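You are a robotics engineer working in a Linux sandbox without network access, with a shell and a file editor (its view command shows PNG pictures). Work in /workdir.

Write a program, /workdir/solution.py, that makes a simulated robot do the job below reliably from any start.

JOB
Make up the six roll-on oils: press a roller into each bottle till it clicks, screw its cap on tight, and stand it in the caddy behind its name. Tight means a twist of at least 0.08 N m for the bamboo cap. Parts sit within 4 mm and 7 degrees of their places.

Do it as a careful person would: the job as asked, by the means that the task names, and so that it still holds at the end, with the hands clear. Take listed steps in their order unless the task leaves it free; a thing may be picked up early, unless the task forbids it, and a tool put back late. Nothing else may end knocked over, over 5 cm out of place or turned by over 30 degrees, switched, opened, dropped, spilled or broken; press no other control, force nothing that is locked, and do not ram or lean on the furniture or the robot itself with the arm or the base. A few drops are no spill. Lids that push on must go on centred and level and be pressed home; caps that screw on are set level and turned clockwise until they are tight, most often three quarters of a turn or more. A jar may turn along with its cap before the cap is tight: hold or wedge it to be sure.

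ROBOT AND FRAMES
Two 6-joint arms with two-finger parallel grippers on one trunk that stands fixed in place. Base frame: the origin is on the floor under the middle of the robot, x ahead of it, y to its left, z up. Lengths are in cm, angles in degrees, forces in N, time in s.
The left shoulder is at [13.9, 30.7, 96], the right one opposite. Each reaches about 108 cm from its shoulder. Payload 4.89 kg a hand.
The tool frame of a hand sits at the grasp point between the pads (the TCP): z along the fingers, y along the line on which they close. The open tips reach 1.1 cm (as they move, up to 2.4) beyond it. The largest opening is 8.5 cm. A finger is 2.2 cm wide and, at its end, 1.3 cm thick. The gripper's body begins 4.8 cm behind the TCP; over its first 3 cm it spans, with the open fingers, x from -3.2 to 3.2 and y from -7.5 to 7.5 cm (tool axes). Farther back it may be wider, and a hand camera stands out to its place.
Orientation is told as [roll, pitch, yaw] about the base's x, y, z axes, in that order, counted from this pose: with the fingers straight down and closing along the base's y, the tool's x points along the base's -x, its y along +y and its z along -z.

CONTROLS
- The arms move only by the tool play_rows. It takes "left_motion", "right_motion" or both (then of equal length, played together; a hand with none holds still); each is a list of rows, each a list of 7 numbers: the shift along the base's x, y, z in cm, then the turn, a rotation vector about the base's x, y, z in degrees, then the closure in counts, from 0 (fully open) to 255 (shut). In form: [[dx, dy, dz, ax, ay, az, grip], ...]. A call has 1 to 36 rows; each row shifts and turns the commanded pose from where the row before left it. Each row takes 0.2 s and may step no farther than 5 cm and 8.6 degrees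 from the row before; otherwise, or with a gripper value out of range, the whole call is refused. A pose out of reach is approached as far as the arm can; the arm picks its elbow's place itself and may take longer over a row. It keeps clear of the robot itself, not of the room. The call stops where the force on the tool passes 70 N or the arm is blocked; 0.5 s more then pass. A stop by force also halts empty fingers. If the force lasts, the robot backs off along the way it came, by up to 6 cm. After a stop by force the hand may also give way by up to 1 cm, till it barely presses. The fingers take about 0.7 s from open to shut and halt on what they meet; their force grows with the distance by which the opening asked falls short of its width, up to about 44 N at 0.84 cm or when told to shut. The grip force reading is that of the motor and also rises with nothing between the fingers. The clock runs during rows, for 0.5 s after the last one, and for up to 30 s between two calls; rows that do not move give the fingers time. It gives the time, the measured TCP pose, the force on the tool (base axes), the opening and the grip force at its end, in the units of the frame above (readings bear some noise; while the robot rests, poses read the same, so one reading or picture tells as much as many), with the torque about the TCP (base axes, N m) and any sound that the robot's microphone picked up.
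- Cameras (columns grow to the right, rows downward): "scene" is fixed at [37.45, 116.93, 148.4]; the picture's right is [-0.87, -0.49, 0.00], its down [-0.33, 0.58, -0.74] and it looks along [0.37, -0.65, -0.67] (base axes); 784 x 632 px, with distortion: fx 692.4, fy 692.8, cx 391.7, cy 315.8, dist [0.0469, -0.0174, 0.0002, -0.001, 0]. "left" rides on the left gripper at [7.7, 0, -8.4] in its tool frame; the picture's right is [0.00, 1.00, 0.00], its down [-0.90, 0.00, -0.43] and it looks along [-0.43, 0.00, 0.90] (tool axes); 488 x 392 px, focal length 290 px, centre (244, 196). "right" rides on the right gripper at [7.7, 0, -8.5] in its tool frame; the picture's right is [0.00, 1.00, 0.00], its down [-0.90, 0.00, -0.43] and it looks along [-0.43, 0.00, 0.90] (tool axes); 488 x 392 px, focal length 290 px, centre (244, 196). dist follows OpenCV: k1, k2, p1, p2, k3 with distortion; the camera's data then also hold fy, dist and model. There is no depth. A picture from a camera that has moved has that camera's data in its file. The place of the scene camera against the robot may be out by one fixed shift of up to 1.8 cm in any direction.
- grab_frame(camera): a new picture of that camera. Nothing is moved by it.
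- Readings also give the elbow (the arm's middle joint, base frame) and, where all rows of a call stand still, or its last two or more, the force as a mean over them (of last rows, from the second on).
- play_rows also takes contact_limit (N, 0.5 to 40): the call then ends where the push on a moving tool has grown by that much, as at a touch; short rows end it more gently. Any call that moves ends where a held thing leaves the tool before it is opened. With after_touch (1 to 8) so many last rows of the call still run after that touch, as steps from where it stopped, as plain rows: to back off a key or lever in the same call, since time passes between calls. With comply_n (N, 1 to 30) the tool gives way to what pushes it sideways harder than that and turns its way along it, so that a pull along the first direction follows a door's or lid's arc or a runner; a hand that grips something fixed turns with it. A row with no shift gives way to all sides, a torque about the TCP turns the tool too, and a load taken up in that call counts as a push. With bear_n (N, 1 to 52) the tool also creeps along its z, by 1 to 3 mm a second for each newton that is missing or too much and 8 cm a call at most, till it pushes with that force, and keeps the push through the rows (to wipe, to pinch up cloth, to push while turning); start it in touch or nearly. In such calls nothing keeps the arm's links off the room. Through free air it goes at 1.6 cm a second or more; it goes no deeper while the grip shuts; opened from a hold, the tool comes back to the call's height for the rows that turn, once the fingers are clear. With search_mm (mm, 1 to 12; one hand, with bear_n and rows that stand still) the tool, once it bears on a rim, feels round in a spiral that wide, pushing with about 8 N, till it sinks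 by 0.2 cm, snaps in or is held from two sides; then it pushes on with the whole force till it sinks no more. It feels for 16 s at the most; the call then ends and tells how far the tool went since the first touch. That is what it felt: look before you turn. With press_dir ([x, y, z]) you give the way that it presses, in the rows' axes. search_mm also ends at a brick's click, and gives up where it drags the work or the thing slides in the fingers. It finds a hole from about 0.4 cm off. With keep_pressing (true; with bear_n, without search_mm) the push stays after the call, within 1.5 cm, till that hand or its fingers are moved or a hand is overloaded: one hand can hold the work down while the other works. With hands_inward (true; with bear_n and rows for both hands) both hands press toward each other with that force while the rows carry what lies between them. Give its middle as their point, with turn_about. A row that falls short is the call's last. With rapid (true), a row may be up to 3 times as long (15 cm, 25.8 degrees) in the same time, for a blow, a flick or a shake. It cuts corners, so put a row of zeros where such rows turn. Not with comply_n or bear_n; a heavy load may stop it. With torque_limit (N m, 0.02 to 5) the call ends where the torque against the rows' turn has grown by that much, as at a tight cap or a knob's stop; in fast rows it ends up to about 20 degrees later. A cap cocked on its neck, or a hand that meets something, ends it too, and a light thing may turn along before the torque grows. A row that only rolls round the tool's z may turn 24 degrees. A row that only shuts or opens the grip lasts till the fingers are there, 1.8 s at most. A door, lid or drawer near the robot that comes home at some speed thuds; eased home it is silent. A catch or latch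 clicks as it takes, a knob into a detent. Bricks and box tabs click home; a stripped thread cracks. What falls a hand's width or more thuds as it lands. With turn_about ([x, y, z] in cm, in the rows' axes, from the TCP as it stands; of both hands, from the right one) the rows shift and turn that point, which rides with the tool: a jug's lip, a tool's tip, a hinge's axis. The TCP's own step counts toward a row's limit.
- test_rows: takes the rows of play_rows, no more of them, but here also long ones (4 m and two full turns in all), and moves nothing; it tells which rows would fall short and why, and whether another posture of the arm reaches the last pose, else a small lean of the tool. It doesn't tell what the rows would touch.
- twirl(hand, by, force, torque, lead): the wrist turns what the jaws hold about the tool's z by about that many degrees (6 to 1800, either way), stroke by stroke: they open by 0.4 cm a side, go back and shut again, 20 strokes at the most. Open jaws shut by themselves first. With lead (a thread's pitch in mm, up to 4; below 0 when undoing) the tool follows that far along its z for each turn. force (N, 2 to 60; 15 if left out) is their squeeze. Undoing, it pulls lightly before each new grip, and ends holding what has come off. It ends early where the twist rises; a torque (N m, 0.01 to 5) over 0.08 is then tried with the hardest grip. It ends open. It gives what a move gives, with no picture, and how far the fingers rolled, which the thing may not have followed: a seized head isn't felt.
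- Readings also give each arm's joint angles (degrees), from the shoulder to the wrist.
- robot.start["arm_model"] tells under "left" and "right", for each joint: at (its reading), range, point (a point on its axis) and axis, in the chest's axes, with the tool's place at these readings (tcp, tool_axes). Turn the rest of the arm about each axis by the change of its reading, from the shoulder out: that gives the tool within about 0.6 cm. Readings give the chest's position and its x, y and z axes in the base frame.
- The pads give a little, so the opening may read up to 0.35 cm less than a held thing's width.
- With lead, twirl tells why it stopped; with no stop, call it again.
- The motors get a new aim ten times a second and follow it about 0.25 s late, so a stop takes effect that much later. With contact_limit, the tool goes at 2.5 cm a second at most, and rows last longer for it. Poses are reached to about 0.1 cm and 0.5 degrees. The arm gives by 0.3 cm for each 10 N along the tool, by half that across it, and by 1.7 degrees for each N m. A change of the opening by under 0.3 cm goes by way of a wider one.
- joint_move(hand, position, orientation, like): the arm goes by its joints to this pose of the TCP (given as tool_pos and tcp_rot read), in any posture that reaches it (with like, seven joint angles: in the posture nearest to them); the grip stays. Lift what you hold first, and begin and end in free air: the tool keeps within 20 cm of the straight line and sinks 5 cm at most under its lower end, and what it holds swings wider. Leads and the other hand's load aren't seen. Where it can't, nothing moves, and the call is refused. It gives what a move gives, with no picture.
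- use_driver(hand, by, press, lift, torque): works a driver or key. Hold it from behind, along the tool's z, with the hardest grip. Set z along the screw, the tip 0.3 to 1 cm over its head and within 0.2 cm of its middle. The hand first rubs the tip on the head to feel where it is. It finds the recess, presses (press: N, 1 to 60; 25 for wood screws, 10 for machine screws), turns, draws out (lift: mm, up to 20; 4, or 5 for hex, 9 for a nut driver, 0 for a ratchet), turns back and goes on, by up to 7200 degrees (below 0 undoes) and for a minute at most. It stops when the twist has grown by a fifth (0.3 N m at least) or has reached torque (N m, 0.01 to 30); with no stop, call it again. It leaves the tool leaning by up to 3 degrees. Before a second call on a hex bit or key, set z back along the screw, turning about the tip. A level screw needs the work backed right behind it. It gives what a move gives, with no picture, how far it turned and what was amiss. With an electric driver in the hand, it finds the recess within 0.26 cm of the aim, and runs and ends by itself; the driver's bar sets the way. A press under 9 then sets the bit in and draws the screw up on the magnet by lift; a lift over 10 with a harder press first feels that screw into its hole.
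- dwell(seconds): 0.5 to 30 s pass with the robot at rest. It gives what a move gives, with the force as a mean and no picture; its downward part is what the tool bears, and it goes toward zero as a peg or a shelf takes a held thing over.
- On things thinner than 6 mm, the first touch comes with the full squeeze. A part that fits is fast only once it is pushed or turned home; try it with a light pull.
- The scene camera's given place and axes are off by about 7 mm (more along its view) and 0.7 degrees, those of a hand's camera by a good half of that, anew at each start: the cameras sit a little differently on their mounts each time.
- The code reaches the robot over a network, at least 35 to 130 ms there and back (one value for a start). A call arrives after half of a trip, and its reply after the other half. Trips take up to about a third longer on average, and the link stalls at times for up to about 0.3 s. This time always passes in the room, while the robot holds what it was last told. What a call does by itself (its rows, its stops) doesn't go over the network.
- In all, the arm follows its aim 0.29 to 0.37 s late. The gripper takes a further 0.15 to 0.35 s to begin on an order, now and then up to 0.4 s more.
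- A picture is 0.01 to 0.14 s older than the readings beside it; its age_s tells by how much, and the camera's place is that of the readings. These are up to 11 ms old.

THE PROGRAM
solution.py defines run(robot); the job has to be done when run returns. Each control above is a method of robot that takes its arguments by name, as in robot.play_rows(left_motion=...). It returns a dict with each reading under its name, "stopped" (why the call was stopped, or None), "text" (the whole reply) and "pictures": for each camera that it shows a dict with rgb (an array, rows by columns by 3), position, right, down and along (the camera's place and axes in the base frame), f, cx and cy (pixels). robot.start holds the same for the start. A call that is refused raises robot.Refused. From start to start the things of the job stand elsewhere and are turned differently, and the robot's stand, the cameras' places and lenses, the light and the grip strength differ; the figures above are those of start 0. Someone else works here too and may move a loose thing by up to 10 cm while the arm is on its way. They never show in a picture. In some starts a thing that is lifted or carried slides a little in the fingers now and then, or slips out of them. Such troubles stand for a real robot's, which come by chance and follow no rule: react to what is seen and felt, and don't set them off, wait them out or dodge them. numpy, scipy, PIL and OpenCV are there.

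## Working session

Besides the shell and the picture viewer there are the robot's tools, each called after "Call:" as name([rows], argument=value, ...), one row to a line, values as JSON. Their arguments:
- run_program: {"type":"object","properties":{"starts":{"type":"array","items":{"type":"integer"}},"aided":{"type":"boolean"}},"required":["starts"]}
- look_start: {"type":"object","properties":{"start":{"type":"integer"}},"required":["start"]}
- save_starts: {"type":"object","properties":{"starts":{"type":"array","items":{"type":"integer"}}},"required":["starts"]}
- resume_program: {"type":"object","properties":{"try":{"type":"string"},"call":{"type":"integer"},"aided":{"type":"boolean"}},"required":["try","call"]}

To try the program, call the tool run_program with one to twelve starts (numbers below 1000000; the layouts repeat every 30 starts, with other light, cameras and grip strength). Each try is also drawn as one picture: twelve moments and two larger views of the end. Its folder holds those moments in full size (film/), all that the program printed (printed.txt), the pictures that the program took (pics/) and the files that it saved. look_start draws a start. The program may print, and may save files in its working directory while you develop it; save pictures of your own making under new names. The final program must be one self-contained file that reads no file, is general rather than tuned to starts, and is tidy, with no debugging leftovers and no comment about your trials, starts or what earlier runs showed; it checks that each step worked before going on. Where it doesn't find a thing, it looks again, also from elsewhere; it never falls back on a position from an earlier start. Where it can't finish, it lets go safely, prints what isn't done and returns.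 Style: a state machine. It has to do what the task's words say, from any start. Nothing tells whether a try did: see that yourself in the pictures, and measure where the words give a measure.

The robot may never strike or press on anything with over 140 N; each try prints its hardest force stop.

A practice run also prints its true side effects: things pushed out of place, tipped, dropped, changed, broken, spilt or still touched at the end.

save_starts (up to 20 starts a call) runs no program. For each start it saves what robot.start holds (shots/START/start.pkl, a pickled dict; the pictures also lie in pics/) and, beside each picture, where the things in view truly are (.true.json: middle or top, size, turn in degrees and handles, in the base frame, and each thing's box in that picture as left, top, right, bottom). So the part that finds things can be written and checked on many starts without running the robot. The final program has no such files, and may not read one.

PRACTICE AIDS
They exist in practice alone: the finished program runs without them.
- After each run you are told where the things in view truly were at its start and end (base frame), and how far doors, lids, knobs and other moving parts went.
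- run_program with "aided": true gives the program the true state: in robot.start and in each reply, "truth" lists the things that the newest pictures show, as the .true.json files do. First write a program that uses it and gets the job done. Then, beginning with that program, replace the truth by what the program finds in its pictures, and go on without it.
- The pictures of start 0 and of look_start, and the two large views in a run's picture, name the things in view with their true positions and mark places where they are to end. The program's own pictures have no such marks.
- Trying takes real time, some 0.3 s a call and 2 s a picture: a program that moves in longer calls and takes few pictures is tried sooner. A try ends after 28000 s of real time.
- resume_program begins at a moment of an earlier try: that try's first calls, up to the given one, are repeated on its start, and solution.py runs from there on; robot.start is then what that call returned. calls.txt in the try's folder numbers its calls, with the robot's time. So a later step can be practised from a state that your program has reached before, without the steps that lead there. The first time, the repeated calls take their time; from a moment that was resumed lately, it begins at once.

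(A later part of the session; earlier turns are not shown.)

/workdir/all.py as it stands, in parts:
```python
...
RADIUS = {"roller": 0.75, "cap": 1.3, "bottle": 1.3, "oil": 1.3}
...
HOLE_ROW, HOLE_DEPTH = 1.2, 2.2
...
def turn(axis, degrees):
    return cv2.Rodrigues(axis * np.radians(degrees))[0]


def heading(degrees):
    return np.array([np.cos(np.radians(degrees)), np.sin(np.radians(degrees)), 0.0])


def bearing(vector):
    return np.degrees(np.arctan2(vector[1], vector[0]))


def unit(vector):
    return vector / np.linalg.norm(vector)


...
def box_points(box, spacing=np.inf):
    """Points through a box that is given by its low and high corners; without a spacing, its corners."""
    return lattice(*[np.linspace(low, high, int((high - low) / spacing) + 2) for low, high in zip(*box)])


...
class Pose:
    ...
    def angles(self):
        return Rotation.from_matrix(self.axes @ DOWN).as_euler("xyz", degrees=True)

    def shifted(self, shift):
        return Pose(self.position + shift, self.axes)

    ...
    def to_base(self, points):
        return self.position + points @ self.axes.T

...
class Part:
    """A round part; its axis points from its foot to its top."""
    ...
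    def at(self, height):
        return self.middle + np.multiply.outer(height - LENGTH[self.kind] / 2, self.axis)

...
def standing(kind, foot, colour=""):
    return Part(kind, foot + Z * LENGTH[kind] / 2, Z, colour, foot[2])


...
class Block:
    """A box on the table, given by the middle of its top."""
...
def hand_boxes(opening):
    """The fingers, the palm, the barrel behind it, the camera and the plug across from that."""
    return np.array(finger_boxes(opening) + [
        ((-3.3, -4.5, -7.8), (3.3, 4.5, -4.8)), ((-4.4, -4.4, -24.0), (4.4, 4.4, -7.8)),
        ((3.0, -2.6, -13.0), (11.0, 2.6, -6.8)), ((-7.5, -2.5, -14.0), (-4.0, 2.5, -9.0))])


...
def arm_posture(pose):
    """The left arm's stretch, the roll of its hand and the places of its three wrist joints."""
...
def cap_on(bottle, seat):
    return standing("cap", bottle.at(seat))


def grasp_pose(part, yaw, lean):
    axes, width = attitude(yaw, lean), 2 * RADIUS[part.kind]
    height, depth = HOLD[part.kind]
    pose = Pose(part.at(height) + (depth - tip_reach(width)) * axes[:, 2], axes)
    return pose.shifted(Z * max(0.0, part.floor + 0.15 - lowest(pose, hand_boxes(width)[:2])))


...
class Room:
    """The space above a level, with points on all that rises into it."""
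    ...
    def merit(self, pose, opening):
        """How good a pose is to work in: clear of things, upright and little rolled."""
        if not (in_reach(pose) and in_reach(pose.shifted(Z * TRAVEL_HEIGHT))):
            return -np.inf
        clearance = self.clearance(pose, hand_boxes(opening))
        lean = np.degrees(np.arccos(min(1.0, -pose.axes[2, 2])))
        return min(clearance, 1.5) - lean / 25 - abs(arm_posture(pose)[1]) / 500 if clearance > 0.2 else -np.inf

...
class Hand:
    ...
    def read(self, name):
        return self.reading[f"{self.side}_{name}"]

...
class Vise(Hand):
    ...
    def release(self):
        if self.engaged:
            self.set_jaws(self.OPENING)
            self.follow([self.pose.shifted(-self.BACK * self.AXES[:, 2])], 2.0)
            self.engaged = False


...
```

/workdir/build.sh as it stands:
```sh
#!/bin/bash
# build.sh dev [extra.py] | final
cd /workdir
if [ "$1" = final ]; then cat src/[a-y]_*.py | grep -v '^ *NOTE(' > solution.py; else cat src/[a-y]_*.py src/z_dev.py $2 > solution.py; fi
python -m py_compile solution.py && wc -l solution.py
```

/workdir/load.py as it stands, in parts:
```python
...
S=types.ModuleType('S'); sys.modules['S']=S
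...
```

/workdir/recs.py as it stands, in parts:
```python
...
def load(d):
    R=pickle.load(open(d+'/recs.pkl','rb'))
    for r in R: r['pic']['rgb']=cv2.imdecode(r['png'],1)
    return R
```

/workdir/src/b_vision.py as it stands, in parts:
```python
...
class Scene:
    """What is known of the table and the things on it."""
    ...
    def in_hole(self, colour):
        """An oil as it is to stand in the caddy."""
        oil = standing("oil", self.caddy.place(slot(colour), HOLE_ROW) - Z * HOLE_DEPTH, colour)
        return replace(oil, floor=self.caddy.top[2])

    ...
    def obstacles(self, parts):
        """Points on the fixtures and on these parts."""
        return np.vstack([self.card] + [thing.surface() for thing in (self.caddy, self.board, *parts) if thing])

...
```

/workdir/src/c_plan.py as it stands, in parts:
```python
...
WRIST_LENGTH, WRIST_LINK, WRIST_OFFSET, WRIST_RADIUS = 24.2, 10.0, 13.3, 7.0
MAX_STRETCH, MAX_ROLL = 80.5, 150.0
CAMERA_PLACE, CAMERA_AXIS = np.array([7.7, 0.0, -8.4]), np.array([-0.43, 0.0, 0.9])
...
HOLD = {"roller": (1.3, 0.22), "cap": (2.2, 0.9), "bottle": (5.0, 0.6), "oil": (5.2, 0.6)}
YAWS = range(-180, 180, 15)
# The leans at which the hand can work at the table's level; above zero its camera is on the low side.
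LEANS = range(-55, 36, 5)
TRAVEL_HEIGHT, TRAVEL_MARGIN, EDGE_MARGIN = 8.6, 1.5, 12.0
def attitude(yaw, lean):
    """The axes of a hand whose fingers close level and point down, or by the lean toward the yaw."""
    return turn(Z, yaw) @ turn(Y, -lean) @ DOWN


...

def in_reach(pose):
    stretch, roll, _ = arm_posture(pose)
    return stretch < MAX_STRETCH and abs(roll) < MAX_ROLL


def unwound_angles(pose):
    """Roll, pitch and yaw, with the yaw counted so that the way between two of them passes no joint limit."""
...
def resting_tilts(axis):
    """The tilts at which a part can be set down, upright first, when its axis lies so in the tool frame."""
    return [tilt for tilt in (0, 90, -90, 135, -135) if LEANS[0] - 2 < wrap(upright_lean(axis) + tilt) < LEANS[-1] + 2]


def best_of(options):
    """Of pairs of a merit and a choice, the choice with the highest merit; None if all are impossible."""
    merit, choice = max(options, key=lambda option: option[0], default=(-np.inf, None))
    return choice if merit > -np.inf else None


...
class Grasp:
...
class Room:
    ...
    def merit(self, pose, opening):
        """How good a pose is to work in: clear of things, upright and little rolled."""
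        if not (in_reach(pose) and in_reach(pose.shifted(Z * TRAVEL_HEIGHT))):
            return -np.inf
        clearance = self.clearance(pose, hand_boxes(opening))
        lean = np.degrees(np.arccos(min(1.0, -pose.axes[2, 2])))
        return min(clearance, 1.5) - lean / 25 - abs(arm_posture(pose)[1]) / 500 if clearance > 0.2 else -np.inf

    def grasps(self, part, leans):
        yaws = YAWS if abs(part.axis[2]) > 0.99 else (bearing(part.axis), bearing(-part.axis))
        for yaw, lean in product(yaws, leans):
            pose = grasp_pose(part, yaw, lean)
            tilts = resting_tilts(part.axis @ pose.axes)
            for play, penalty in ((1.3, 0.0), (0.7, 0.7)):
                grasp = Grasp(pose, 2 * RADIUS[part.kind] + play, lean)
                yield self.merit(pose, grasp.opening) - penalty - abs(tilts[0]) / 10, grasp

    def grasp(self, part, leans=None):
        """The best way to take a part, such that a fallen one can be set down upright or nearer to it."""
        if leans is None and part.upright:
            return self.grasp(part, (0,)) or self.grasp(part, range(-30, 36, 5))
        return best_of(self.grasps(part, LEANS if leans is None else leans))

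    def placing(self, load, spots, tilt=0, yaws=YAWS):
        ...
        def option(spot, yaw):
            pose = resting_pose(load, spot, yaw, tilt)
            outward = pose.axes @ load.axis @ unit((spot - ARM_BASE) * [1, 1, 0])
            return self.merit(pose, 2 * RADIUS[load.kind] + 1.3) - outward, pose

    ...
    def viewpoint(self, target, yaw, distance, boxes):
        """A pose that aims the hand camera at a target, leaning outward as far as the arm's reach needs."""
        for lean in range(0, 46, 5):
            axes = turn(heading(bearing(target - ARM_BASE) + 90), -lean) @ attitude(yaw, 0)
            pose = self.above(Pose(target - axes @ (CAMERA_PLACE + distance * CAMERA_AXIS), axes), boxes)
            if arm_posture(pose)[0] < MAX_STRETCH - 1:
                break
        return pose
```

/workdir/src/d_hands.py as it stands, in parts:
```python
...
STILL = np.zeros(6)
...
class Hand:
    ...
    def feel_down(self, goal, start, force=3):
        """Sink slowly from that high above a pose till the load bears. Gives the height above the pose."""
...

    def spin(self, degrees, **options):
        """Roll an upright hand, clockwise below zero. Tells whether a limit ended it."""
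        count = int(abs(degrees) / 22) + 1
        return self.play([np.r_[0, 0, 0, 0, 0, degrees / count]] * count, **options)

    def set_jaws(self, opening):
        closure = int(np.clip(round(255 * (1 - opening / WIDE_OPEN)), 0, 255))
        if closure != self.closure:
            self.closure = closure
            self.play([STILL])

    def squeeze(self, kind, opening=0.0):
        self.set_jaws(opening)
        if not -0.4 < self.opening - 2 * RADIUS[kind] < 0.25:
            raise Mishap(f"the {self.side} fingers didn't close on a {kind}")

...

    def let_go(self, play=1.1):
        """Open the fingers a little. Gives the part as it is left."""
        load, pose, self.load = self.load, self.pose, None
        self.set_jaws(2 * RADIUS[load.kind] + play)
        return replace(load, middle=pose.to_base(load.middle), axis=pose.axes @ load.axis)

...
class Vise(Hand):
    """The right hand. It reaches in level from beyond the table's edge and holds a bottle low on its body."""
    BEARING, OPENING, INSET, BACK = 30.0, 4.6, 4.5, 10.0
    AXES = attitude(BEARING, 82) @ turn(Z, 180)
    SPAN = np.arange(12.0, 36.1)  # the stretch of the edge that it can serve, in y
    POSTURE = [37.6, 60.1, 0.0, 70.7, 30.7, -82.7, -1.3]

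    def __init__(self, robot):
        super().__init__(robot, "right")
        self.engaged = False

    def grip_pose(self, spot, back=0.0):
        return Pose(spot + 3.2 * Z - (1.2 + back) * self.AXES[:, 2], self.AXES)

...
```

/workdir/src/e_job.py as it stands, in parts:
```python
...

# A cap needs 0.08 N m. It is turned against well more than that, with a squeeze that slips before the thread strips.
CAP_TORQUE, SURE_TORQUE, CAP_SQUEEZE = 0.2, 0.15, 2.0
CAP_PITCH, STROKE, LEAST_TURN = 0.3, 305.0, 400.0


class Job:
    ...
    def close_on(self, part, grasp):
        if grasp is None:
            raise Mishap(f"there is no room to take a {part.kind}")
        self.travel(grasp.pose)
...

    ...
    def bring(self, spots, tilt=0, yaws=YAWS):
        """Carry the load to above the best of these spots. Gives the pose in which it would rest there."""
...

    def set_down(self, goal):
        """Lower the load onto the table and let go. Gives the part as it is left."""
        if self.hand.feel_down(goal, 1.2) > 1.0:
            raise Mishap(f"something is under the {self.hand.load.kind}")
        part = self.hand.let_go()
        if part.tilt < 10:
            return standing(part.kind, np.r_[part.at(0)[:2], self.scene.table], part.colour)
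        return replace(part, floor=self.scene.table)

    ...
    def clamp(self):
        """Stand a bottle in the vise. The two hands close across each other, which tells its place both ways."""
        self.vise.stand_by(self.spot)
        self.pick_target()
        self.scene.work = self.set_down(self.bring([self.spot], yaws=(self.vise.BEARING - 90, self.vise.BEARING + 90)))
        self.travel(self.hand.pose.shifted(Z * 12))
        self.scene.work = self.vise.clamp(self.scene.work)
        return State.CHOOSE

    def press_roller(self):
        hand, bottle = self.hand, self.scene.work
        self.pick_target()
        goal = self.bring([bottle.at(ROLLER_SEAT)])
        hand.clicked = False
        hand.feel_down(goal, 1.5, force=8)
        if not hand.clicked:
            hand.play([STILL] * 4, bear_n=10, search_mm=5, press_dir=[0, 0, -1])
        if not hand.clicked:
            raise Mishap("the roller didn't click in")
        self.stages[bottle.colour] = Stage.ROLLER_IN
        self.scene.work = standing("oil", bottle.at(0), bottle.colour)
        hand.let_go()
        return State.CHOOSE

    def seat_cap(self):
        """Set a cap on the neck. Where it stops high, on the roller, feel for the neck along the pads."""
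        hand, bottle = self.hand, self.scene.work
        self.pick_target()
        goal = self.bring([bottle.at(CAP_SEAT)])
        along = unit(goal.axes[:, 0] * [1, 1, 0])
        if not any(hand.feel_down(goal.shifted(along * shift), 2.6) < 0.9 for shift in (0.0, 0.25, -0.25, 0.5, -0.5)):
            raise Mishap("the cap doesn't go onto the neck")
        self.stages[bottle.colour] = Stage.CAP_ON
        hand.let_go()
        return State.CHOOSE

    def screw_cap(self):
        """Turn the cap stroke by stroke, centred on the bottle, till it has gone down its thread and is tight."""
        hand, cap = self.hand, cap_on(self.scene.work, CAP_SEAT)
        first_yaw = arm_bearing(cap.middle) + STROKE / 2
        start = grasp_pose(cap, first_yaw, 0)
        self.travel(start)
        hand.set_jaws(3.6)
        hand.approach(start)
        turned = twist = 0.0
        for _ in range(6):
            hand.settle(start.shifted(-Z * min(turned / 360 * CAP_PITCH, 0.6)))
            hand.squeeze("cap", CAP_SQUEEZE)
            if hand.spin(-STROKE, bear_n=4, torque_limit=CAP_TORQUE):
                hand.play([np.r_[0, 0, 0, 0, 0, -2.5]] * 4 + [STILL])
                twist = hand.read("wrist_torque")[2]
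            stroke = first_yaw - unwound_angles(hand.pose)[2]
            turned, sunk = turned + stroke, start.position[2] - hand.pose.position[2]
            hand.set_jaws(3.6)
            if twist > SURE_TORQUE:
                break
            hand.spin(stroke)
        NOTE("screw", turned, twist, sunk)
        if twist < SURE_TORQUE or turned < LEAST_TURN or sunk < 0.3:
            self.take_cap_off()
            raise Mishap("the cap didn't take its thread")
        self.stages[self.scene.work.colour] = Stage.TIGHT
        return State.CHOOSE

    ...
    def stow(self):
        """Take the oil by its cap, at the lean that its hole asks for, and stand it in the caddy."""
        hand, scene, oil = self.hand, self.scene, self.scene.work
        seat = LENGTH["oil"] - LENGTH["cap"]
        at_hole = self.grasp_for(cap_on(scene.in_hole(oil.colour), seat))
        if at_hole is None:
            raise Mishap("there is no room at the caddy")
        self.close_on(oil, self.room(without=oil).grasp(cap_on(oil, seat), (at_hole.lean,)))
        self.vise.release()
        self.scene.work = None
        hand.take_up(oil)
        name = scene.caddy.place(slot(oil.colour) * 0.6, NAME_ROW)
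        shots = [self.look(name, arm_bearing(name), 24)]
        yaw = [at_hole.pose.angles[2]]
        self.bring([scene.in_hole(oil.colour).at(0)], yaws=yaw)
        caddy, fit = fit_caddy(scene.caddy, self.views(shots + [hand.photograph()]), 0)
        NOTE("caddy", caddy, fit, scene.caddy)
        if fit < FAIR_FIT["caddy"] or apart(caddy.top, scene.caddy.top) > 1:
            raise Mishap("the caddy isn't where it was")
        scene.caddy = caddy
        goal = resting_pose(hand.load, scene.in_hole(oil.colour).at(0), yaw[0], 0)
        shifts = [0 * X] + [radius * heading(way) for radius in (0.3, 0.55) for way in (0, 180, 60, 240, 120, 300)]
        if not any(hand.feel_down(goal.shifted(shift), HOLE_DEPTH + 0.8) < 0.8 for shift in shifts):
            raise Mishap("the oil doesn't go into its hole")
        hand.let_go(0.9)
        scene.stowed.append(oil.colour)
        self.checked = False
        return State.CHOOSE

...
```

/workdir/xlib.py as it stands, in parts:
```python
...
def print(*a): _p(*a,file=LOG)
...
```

```bash
cd /workdir && for d in runs/0{07,09,10,11}_start*; do echo -n "$d:$(grep -oE ' w 2\.[45][0-9] [0-9.]+' $d/log.txt 2>/dev/null | awk '{print $3}' | sort -n | tail -1)  "; done; echo; cat load.py; cat > an3.py <<'E'
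from load import *
import pickle
R=pickle.load(open('runs/011_start6/recs.pkl','rb'))
r=[r for r in R if 'job' in r and r['n']<545][-1]
j=pickle.loads(r['job']); sc=S.Scene(); sc.table=j['table']; sc.caddy=S.Block(**j['caddy']); sc.parts=[S.Part(**p) for p in j['parts']]
for p in sc.parts: print(p.kind,p.colour,p.middle)
hole=sc.in_hole('purple'); print(hole)
room=S.Room(sc.table,sc.obstacles([p for p in sc.parts if p.kind!='oil']))
cap=S.cap_on(hole,6.3)
for lean in (0,5,10,-5):
  print(lean,[ (y,round(room.merit(S.grasp_pose(cap,y,lean),3.9),1),round(room.merit(S.grasp_pose(cap,y,lean),3.3),1)) for y in S.YAWS if room.merit(S.grasp_pose(cap,y,lean),3.3)>-9])
print(S.arm_posture(S.grasp_pose(cap,0,0))[0], S.arm_posture(S.grasp_pose(cap,0,0).shifted(S.Z*8.6))[0])
E
python an3.py; n=$(grep -n "no room" runs/011_start6/log.txt | head -1 | cut -d: -f1); sed -n "$((n-10)),$((n))p" runs/011_start6/log.txt | cut -c1-150
```

```text
runs/007_start1:35.1  runs/007_start2:41.2  runs/007_start3:42.4  runs/007_start4:44.4  runs/007_start5:37.1  runs/007_start6:27.3  runs/009_start10:28.2  runs/009_start11:37.1  runs/009_start12:31.1  runs/009_start13:25.3  runs/009_start14:22.1  runs/009_start15:21.4  runs/009_start16:29.0  runs/009_start7:39.0  runs/009_start8:41.2  runs/009_start9:43.3  runs/010_start0:44.7  runs/010_start1:35.3  runs/010_start2:41.6  runs/011_start0:44.5  runs/011_start1:35.8  runs/011_start2:41.3  runs/011_start3:42.6  runs/011_start4:44.5  runs/011_start5:37.5  runs/011_start6:27.5  runs/011_start7:39.5  runs/011_start8:41.7  runs/011_start9:43.5  
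import numpy as np, recs, glob, os, pickle, time, mont, cv2
np.set_printoptions(precision=2,suppress=True,linewidth=170)
import types,sys
S=types.ModuleType('S'); sys.modules['S']=S
exec(compile(''.join(open(f).read() for f in sorted(glob.glob('src/[a-y]_*.py'))),'all.py','exec'),S.__dict__)
open('all.py','w').write(''.join(open(f).read() for f in sorted(glob.glob('src/[a-y]_*.py'))))
def tool(r):
    L=r['last']; return np.array(L['left_tool_pos']),S.Rotation.from_euler('xyz',L['left_tcp_rot'],degrees=True).as_matrix()@S.DOWN
def view(r,m,t): return S.View(r['pic'],[S.Pose(*tool(r)).to_base(S.box_points(b)) for b in S.finger_boxes(r['last']['left_gripper_width'])],m,t)
def getcal(d):
    R=recs.load(d); f=d+'/cal2.pkl'
    if not os.path.exists(f): pickle.dump(S.calibrate([r['pic'] for r in R[:10]]),open(f,'wb'))
    return R,*pickle.load(open(f,'rb'))
DIRS=sorted(glob.glob('runs/00[79]_*'),key=lambda d:int(d.split('start')[1]))
PAL=np.array([(90,110,130),(255,255,255),(200,160,90),(90,50,20),(20,20,20),(255,0,0),(255,128,0),(255,255,0),(0,200,0),(0,0,255),(160,0,200)])
def classes(v):
    m=np.stack([v.maps[k] for k in S.COLOURS],-1); im=np.nan_to_num(m)@PAL; im[np.isnan(m[...,0])]=(0,90,90); return im.astype(np.uint8)
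bottle blue [68.75 46.85 77.67]
bottle green [70.47 37.98 77.67]
bottle red [75.92 46.55 77.67]
bottle orange [69.9  65.72 77.67]
bottle yellow [77.42 36.85 77.67]
cap  [83.6  20.03 75.52]
cap  [65.35 27.25 75.52]
cap  [77.72 26.7  75.52]
cap  [69.5  33.02 75.52]
cap  [72.95 27.42 75.52]
roller  [70.32 94.42 75.09]
roller  [90.1  75.45 75.09]
roller  [74.55 62.1  75.09]
roller  [76.2  92.9  75.09]
roller  [73.93 50.48 75.09]
oil purple [86.12 29.07 78.67]
Part(kind='oil', middle=array([94.4 , 37.88, 79.67]), axis=array([0., 0., 1.]), colour='purple', floor=np.float64(77.16832192447006))
0 [(-135, np.float64(1.2), np.float64(1.2)), (-120, np.float64(1.2), np.float64(1.2)), (-105, np.float64(1.3), np.float64(1.3)), (-90, np.float64(1.3), np.float64(1.3)), (-75, np.float64(1.3), np.float64(1.3)), (-60, np.float64(1.4), np.float64(1.4)), (-45, np.float64(1.4), np.float64(1.4)), (-30, np.float64(1.4), np.float64(1.4)), (-15, np.float64(1.5), np.float64(1.5)), (0, np.float64(1.5), np.float64(1.5)), (15, np.float64(1.5), np.float64(1.5)), (30, np.float64(1.5), np.float64(1.5)), (45, np.float64(1.4), np.float64(1.4)), (60, np.float64(1.4), np.float64(1.4)), (75, np.float64(1.4), np.float64(1.4)), (90, np.float64(1.3), np.float64(1.3)), (105, np.float64(1.3), np.float64(1.3)), (120, np.float64(1.3), np.float64(1.3)), (135, np.float64(1.2), np.float64(1.2)), (150, np.float64(1.2), np.float64(1.2))]
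5 [(-90, np.float64(1.1), np.float64(1.1)), (-75, np.float64(1.1), np.float64(1.1)), (-60, np.float64(1.2), np.float64(1.2)), (-45, np.float64(1.2), np.float64(1.2)), (-30, np.float64(1.2), np.float64(1.2)), (-15, np.float64(1.3), np.float64(1.3)), (0, np.float64(1.3), np.float64(1.3)), (15, np.float64(1.3), np.float64(1.3)), (30, np.float64(1.3), np.float64(1.3)), (45, np.float64(1.2), np.float64(1.2)), (60, np.float64(1.2), np.float64(1.2)), (75, np.float64(1.2), np.float64(1.2))]
10 [(-90, np.float64(0.9), np.float64(0.9)), (-75, np.float64(0.9), np.float64(0.9)), (-60, np.float64(1.0), np.float64(1.0)), (-45, np.float64(1.0), np.float64(1.0)), (-30, np.float64(1.0), np.float64(1.0)), (-15, np.float64(1.1), np.float64(1.1)), (0, np.float64(1.1), np.float64(1.1)), (15, np.float64(1.1), np.float64(1.1)), (30, np.float64(1.1), np.float64(1.1)), (45, np.float64(1.0), np.float64(1.0)), (60, np.float64(1.0), np.float64(1.0)), (75, np.float64(1.0), np.float64(1.0))]
-5 [(-135, np.float64(1.0), np.float64(1.0)), (-120, np.float64(1.1), np.float64(1.1)), (-105, np.float64(1.1), np.float64(1.1)), (90, np.float64(1.1), np.float64(1.1)), (105, np.float64(1.1), np.float64(1.1)), (120, np.float64(1.1), np.float64(1.1)), (135, np.float64(1.0), np.float64(1.0)), (150, np.float64(1.0), np.float64(1.0))]
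78.59834780867635 80.48736015380602
WORK [64.02 15.98 78.67]
== stow call 542 purple ('oil', 'purple', array([86.12, 29.07, 78.67]))
  #543 t1253.6 l 15r [63.75, 15.97, 87.9] [0.2, 0.0, -134.8] F [0.1, 0.2, 1.2] Tz -0.04 w 3.69 0.0  
  #544 t1255.6 l 1r [63.75, 15.97, 87.9] [0.2, 0.0, -134.8] F [0.2, 0.0, -0.3] Tz 0.03 w 3.88 0.0  
  #545 t1258.3 l 10r [63.93, 15.94, 84.01] [-0.2, 0.2, -135.2] F [-0.5, -0.4, 0.3] Tz 0.0 w 3.88 0.1 {'contact_limit': 4} 
  #546 t1259.5 l 2r [64.05, 15.97, 84.02] [-0.2, 0.2, -135.2] F [0.2, -0.5, -0.3] Tz -0.04 w 3.88 0.0  
  #547 t1260.8 l 1r [64.04, 15.98, 84.03] [-0.2, 0.2, -135.2] F [-0.2, 0.4, 0.2] Tz 0.0 w 2.51 26.9  
  #548 t1262.2 r 1r [63.03, 15.41, 77.31] [0.5, 82.0, -149.8] F [-0.3, 0.5, 0.3] Tz 0.04 w 4.62 0.1  
  #549 t1264.5 r 8r [54.49, 10.42, 78.66] [0.5, 82.0, -149.8] F [-0.1, 0.6, 0.3] Tz 0.03 w 4.62 0.0  
  #550 t1270.0 l 23r [87.62, 42.27, 92.5] [-0.1, 0.0, 9.3] F [-0.8, -0.6, 0.0] Tz 0.0 w 2.51 27.2  
!! MISHAP stow Mishap('there is no room to set a oil down')
```

```bash
cd /workdir && for i in 0 1 2 3 4 5 6 7 8 9; do python - <<E
import re,numpy as np
L=open('runs/011_start$i/log.txt').read().split('\n'); st=None; o=[];f=[];full=[];t=[]
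for l in L:
    if l.startswith('=='): st=l.split()[1]
    m=re.match(r'  #\d+ t\S+ l (\S+) .* Tz (\S+) w (\S+) (\S+)',l)
    if m and st=='screw_cap':
        w,F=float(m[3]),float(m[4])
        if m[1]=='1r' and w>3: o.append(w)
        if m[1]=='1r' and w<3: f.append(F)
    if m and st=='stow' and float(m[3])<3: full.append(float(m[4]))
print($i,'open',np.mean(o).round(2),np.std(o).round(2),'partial',np.percentile(f,[5,50,80]),'full',np.median(full))
E
done; grep -h -oE "w [12]\.[45][0-9] [0-9.]+" runs/009_start15/log.txt | head -5
```

```text
0 open 3.62 0.04 partial [20.98 25.3  26.06] full 43.7
1 open 3.62 0.03 partial [20.06 20.5  20.8 ] full 34.7
2 open 3.62 0.03 partial [23.87 25.   31.5 ] full 40.8
3 open 3.61 0.05 partial [24.3  24.75 35.06] full 41.8
4 open 3.61 0.03 partial [25.1  25.65 26.2 ] full 43.7
5 open 3.61 0.03 partial [21.095 21.8   22.24 ] full 36.8
6 open 3.62 0.03 partial [13.015 15.45  26.54 ] full 26.8
7 open 3.62 0.04 partial [22.445 22.8   26.62 ] full 38.8
8 open 3.61 0.04 partial [23.805 31.3   39.42 ] full 40.8
9 open 3.62 0.04 partial [33.  41.1 42.1] full 42.9
w 1.48 21.3
w 1.48 20.9
w 1.48 20.9
w 1.48 20.6
w 1.53 21.2
```

```bash
cd /workdir && cp -r src src_ctx3 && python - <<'E'
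import re
def sub(f, a, b):
    s = open(f).read(); assert s.count(a) == 1, (f, a, s.count(a)); open(f, 'w').write(s.replace(a, b))
P, H, J = 'src/c_plan.py', 'src/d_hands.py', 'src/e_job.py'

sub(P, '''MAX_STRETCH, MAX_ROLL = 80.5, 150.0''', '''EASY_STRETCH, MAX_STRETCH, MAX_ROLL = 79.5, 81.0, 150.0''')
sub(P, '''def in_reach(pose):
    stretch, roll, _ = arm_posture(pose)
    return stretch < MAX_STRETCH and abs(roll) < MAX_ROLL


''', '')
sub(P, '''        """How good a pose is to work in: clear of things, upright and little rolled."""
        if not (in_reach(pose) and in_reach(pose.shifted(Z * TRAVEL_HEIGHT))):
            return -np.inf
        clearance = self.clearance(pose, hand_boxes(opening))
        lean = np.degrees(np.arccos(min(1.0, -pose.axes[2, 2])))
        return min(clearance, 1.5) - lean / 25 - abs(arm_posture(pose)[1]) / 500 if clearance > 0.2 else -np.inf

    def grasps(self, part, leans):
        yaws = YAWS if abs(part.axis[2]) > 0.99 else (bearing(part.axis), bearing(-part.axis))
        for yaw, lean in product(yaws, leans):
            pose = grasp_pose(part, yaw, lean)
            tilts = resting_tilts(part.axis @ pose.axes)
            for play, penalty in ((1.3, 0.0), (0.7, 0.7)):
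                grasp = Grasp(pose, 2 * RADIUS[part.kind] + play, lean)
                yield self.merit(pose, grasp.opening) - penalty - abs(tilts[0]) / 10, grasp

    def grasp(self, part, leans=None):
        """The best way to take a part, such that a fallen one can be set down upright or nearer to it."""
        if leans is None and part.upright:
            return self.grasp(part, (0,)) or self.grasp(part, range(-30, 36, 5))
        return best_of(self.grasps(part, LEANS if leans is None else leans))
''', '''        """How good a pose is to work in: within reach, clear of things, upright and little rolled."""
        stretch, roll, _ = arm_posture(pose)
        stretch = max(stretch, arm_posture(pose.shifted(Z * TRAVEL_HEIGHT))[0], EASY_STRETCH)
        if stretch > MAX_STRETCH or abs(roll) > MAX_ROLL:
            return -np.inf
        clearance = self.clearance(pose, hand_boxes(opening))
        lean = np.degrees(np.arccos(min(1.0, -pose.axes[2, 2])))
        strain = lean / 25 + abs(roll) / 500 + (stretch - EASY_STRETCH) / 3
        return min(clearance, 1.5) - strain if clearance > 0.2 else -np.inf

    def grasps(self, part, yaws, leans):
        for yaw, lean in product(yaws, leans):
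            pose = grasp_pose(part, yaw, lean)
            tilts = resting_tilts(part.axis @ pose.axes)
            for play, penalty in ((WIDE_PLAY, 0.0), (CLOSE_PLAY, 0.7)):
                grasp = Grasp(pose, 2 * RADIUS[part.kind] + play, lean)
                yield self.merit(pose, grasp.opening) - penalty - abs(tilts[0]) / 10, grasp

    def grasp(self, part):
        """The best way to take a part, such that a fallen one can be set down upright or nearer to it."""
        if not part.upright:
            return best_of(self.grasps(part, (bearing(part.axis), bearing(-part.axis)), LEANS))
        plumb = best_of(self.grasps(part, YAWS, (0,)))
        if plumb and arm_posture(plumb.pose.shifted(Z * TRAVEL_HEIGHT))[0] < MAX_STRETCH - 0.5:
            return plumb
        return best_of(self.grasps(part, YAWS, range(-30, 36, 5)))
''')
sub(P, '''self.merit(pose, 2 * RADIUS[load.kind] + 1.3) - outward''', '''self.merit(pose, 2 * RADIUS[load.kind] + CLOSE_PLAY) - outward''')
sub(P, '''arm_posture(pose)[0] < MAX_STRETCH - 1:''', '''arm_posture(pose)[0] < EASY_STRETCH:''')
sub(P, '''YAWS = range(-180, 180, 15)
''', '''# How much wider than a part the fingers open around it.
WIDE_PLAY, CLOSE_PLAY = 1.3, 0.8
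YAWS = range(-180, 180, 15)
''')

sub(H, '''    def spin(self''', '''    def feel_round(self, width, force):
        """Bear down on a rim and spiral out to that width, in mm, till the load finds its way in."""
        self.play([STILL] * 4, bear_n=force, search_mm=width, press_dir=[0, 0, -1])

    def insert(self, goals, start, seated, width):
        """Try the load at each of these poses in turn. Tells whether it got within that height of one."""
        for goal in goals:
            if self.feel_down(goal, start) > seated:
                self.feel_round(width, 5)
            if self.pose.position[2] - goal.position[2] < seated:
                return True
        return False

    def spin(self''')
sub(H, '''    def let_go(self, play=1.1):''', '''    def let_go(self):''')
sub(H, '''self.set_jaws(2 * RADIUS[load.kind] + play)''', '''self.set_jaws(2 * RADIUS[load.kind] + CLOSE_PLAY)''')
sub(H, '''    AXES = attitude(BEARING, 82) @ turn(Z, 180)
''', '''    AXES = attitude(BEARING, 82) @ turn(Z, 180)
    CROSS_YAWS = (BEARING - 90, BEARING + 90)  # at these the left hand closes across the vise's own closing
''')

sub(J, '''yaws=(self.vise.BEARING - 90, self.vise.BEARING + 90)))''', '''yaws=self.vise.CROSS_YAWS))''')
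sub(J, '''            hand.play([STILL] * 4, bear_n=10, search_mm=5, press_dir=[0, 0, -1])''', '''            hand.feel_round(5, 10)''')
sub(J, '''        """Set a cap on the neck. Where it stops high, on the roller, feel for the neck along the pads."""
''', '''        """Set a cap over the roller and onto the neck."""
''')
sub(J, '''        along = unit(goal.axes[:, 0] * [1, 1, 0])
        if not any(hand.feel_down(goal.shifted(along * shift), 2.6) < 0.9 for shift in (0.0, 0.25, -0.25, 0.5, -0.5)):
''', '''        if not hand.insert([goal] * 2, 2.6, 0.7, 6):
''')
sub(J, '''# A cap needs 0.08 N m. It is turned against well more than that, with a squeeze that slips before the thread strips.
CAP_TORQUE, SURE_TORQUE, CAP_SQUEEZE = 0.2, 0.15, 2.0
CAP_PITCH, STROKE, LEAST_TURN = 0.3, 305.0, 400.0
''', '''# A cap needs 0.08 N m. It has to bear well more than that, under a squeeze that slips before the thread strips.
SURE_TORQUE, CAP_SQUEEZE, LEAST_GRIP = 0.13, 2.0, 19.0
CAP_OPENING, CAP_PITCH, STROKE, LEAST_TURN = 3.6, 0.3, 295.0, 400.0
''')
s = open(J).read().replace('hand.set_jaws(3.6)', 'hand.set_jaws(CAP_OPENING)'); open(J, 'w').write(s)
sub(J, '''            if hand.spin(-STROKE, bear_n=4, torque_limit=CAP_TORQUE):
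                hand.play([np.r_[0, 0, 0, 0, 0, -2.5]] * 4 + [STILL])
''', '''            if hand.read("gripper_force") < LEAST_GRIP:
                hand.squeeze("cap")
            if hand.spin(-STROKE, bear_n=4, torque_limit=SURE_TORQUE):
                hand.play([np.r_[0, 0, 0, 0, 0, -2.5]] * 10 + [STILL] * 3)
''')
sub(J, '''        self.close_on(oil, self.room(without=oil).grasp(cap_on(oil, seat), (at_hole.lean,)))
''', '''        grasps = self.room(without=oil).grasps(cap_on(oil, seat), self.vise.CROSS_YAWS, [at_hole.lean])
        self.close_on(oil, best_of(grasps))
''')
sub(J, '''        yaw = [at_hole.pose.angles[2]]
        self.bring([scene.in_hole(oil.colour).at(0)], yaws=yaw)
''', '''        yaw = self.bring([scene.in_hole(oil.colour).at(0)]).angles[2]
''')
sub(J, '''yaw[0], 0)
        shifts = [0 * X] + [radius * heading(way) for radius in (0.3, 0.55) for way in (0, 180, 60, 240, 120, 300)]
        if not any(hand.feel_down(goal.shifted(shift), HOLE_DEPTH + 0.8) < 0.8 for shift in shifts):
''', '''yaw, 0)
        goals = [goal] + [goal.shifted(0.45 * heading(yaw + way)) for way in (0, 180, 60, 240, 120, 300)]
        if not hand.insert(goals, HOLE_DEPTH + 1.0, HOLE_DEPTH / 2, 2):
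''')
sub(J, '''hand.let_go(0.9)''', '''hand.let_go()''')
E
cat > /tmp/chk.py <<'E'
import sys; sys.path.insert(0,'/workdir')
from load import *
# feasibility of the cross grasps at the vise for each lean
for y in (12,24,36):
    spot=np.array([64.,y,74]); v=S.Vise.__new__(S.Vise)
    pts=v.grip_pose(spot).to_base(np.vstack([S.box_points(b,1.3) for b in S.hand_boxes(2.55)]))
    room=S.Room(74,pts); cap=S.cap_on(S.standing('oil',spot),6.3)
    print(y,[(l,[round(float(m),1) for m,g in room.grasps(cap,S.Vise.CROSS_YAWS,[l])][::2]) for l in range(-30,36,5)])
E
python /tmp/chk.py; cat /tmp/one.py
```

```text
12 [(-30, [-inf, -inf]), (-25, [-inf, -inf]), (-20, [-inf, -inf]), (-15, [-inf, -inf]), (-10, [-inf, -inf]), (-5, [-inf, -inf]), (0, [-inf, -inf]), (5, [-inf, -inf]), (10, [-inf, -inf]), (15, [-inf, -inf]), (20, [-inf, -inf]), (25, [-inf, -inf]), (30, [-inf, -inf]), (35, [-inf, -inf])]
24 [(-30, [-inf, -inf]), (-25, [-inf, -inf]), (-20, [-inf, -inf]), (-15, [-inf, -inf]), (-10, [-inf, -inf]), (-5, [-inf, -inf]), (0, [-inf, -inf]), (5, [-inf, -inf]), (10, [-inf, -inf]), (15, [-inf, -inf]), (20, [-inf, -inf]), (25, [-inf, -inf]), (30, [-inf, -inf]), (35, [-inf, -inf])]
36 [(-30, [-inf, -inf]), (-25, [-inf, -inf]), (-20, [-inf, -inf]), (-15, [-inf, -inf]), (-10, [-inf, -inf]), (-5, [-inf, -inf]), (0, [-inf, -inf]), (5, [-inf, -inf]), (10, [-inf, -inf]), (15, [-inf, -inf]), (20, [-inf, -inf]), (25, [-inf, -inf]), (30, [-inf, -inf]), (35, [-inf, -inf])]

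MAX_MISHAPS=6
```

```bash
cd /workdir && python - <<'E'
def sub(f, a, b):
    s = open(f).read(); assert s.count(a) == 1, (f, a, s.count(a)); open(f, 'w').write(s.replace(a, b))
J = 'src/e_job.py'
sub(J, '''        grasps = self.room(without=oil).grasps(cap_on(oil, seat), self.vise.CROSS_YAWS, [at_hole.lean])
        self.close_on(oil, best_of(grasps))
        self.vise.release()
''', '''        self.vise.release()
        grasps = self.room(without=oil).grasps(cap_on(oil, seat), self.vise.CROSS_YAWS, [at_hole.lean])
        self.close_on(oil, best_of(grasps))
''')
E
sed -i 's/v.grip_pose(spot)/v.grip_pose(spot,10)/; s/hand_boxes(2.55)/hand_boxes(4.6)/' /tmp/chk.py; python /tmp/chk.py; echo "MAX_MISHAPS=8" > /tmp/one.py; ./build.sh dev /tmp/one.py
```

```text
12 [(-30, [0.2, 0.0]), (-25, [0.4, 0.2]), (-20, [0.6, 0.4]), (-15, [0.8, 0.6]), (-10, [1.0, 0.8]), (-5, [1.2, 1.0]), (0, [1.4, 1.2]), (5, [1.2, 1.0]), (10, [1.0, 0.8]), (15, [0.8, 0.6]), (20, [0.6, 0.4]), (25, [0.4, 0.2]), (30, [0.2, 0.0]), (35, [-0.0, -0.2])]
24 [(-30, [0.2, 0.1]), (-25, [0.4, 0.3]), (-20, [0.6, 0.5]), (-15, [0.8, 0.7]), (-10, [1.0, 0.9]), (-5, [1.2, 1.1]), (0, [1.4, 1.3]), (5, [1.2, 1.0]), (10, [1.0, 0.8]), (15, [0.8, 0.6]), (20, [0.6, 0.4]), (25, [0.4, 0.2]), (30, [0.2, 0.0]), (35, [-0.0, -0.2])]
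36 [(-30, [0.2, 0.1]), (-25, [0.4, 0.3]), (-20, [0.6, 0.5]), (-15, [0.8, 0.7]), (-10, [1.0, 0.9]), (-5, [1.2, 1.1]), (0, [1.4, 1.3]), (5, [1.2, 1.1]), (10, [1.0, 0.9]), (15, [0.8, 0.7]), (20, [0.5, 0.5]), (25, [0.3, 0.3]), (30, [0.1, 0.0]), (35, [-0.1, -0.2])]
1473 solution.py
```

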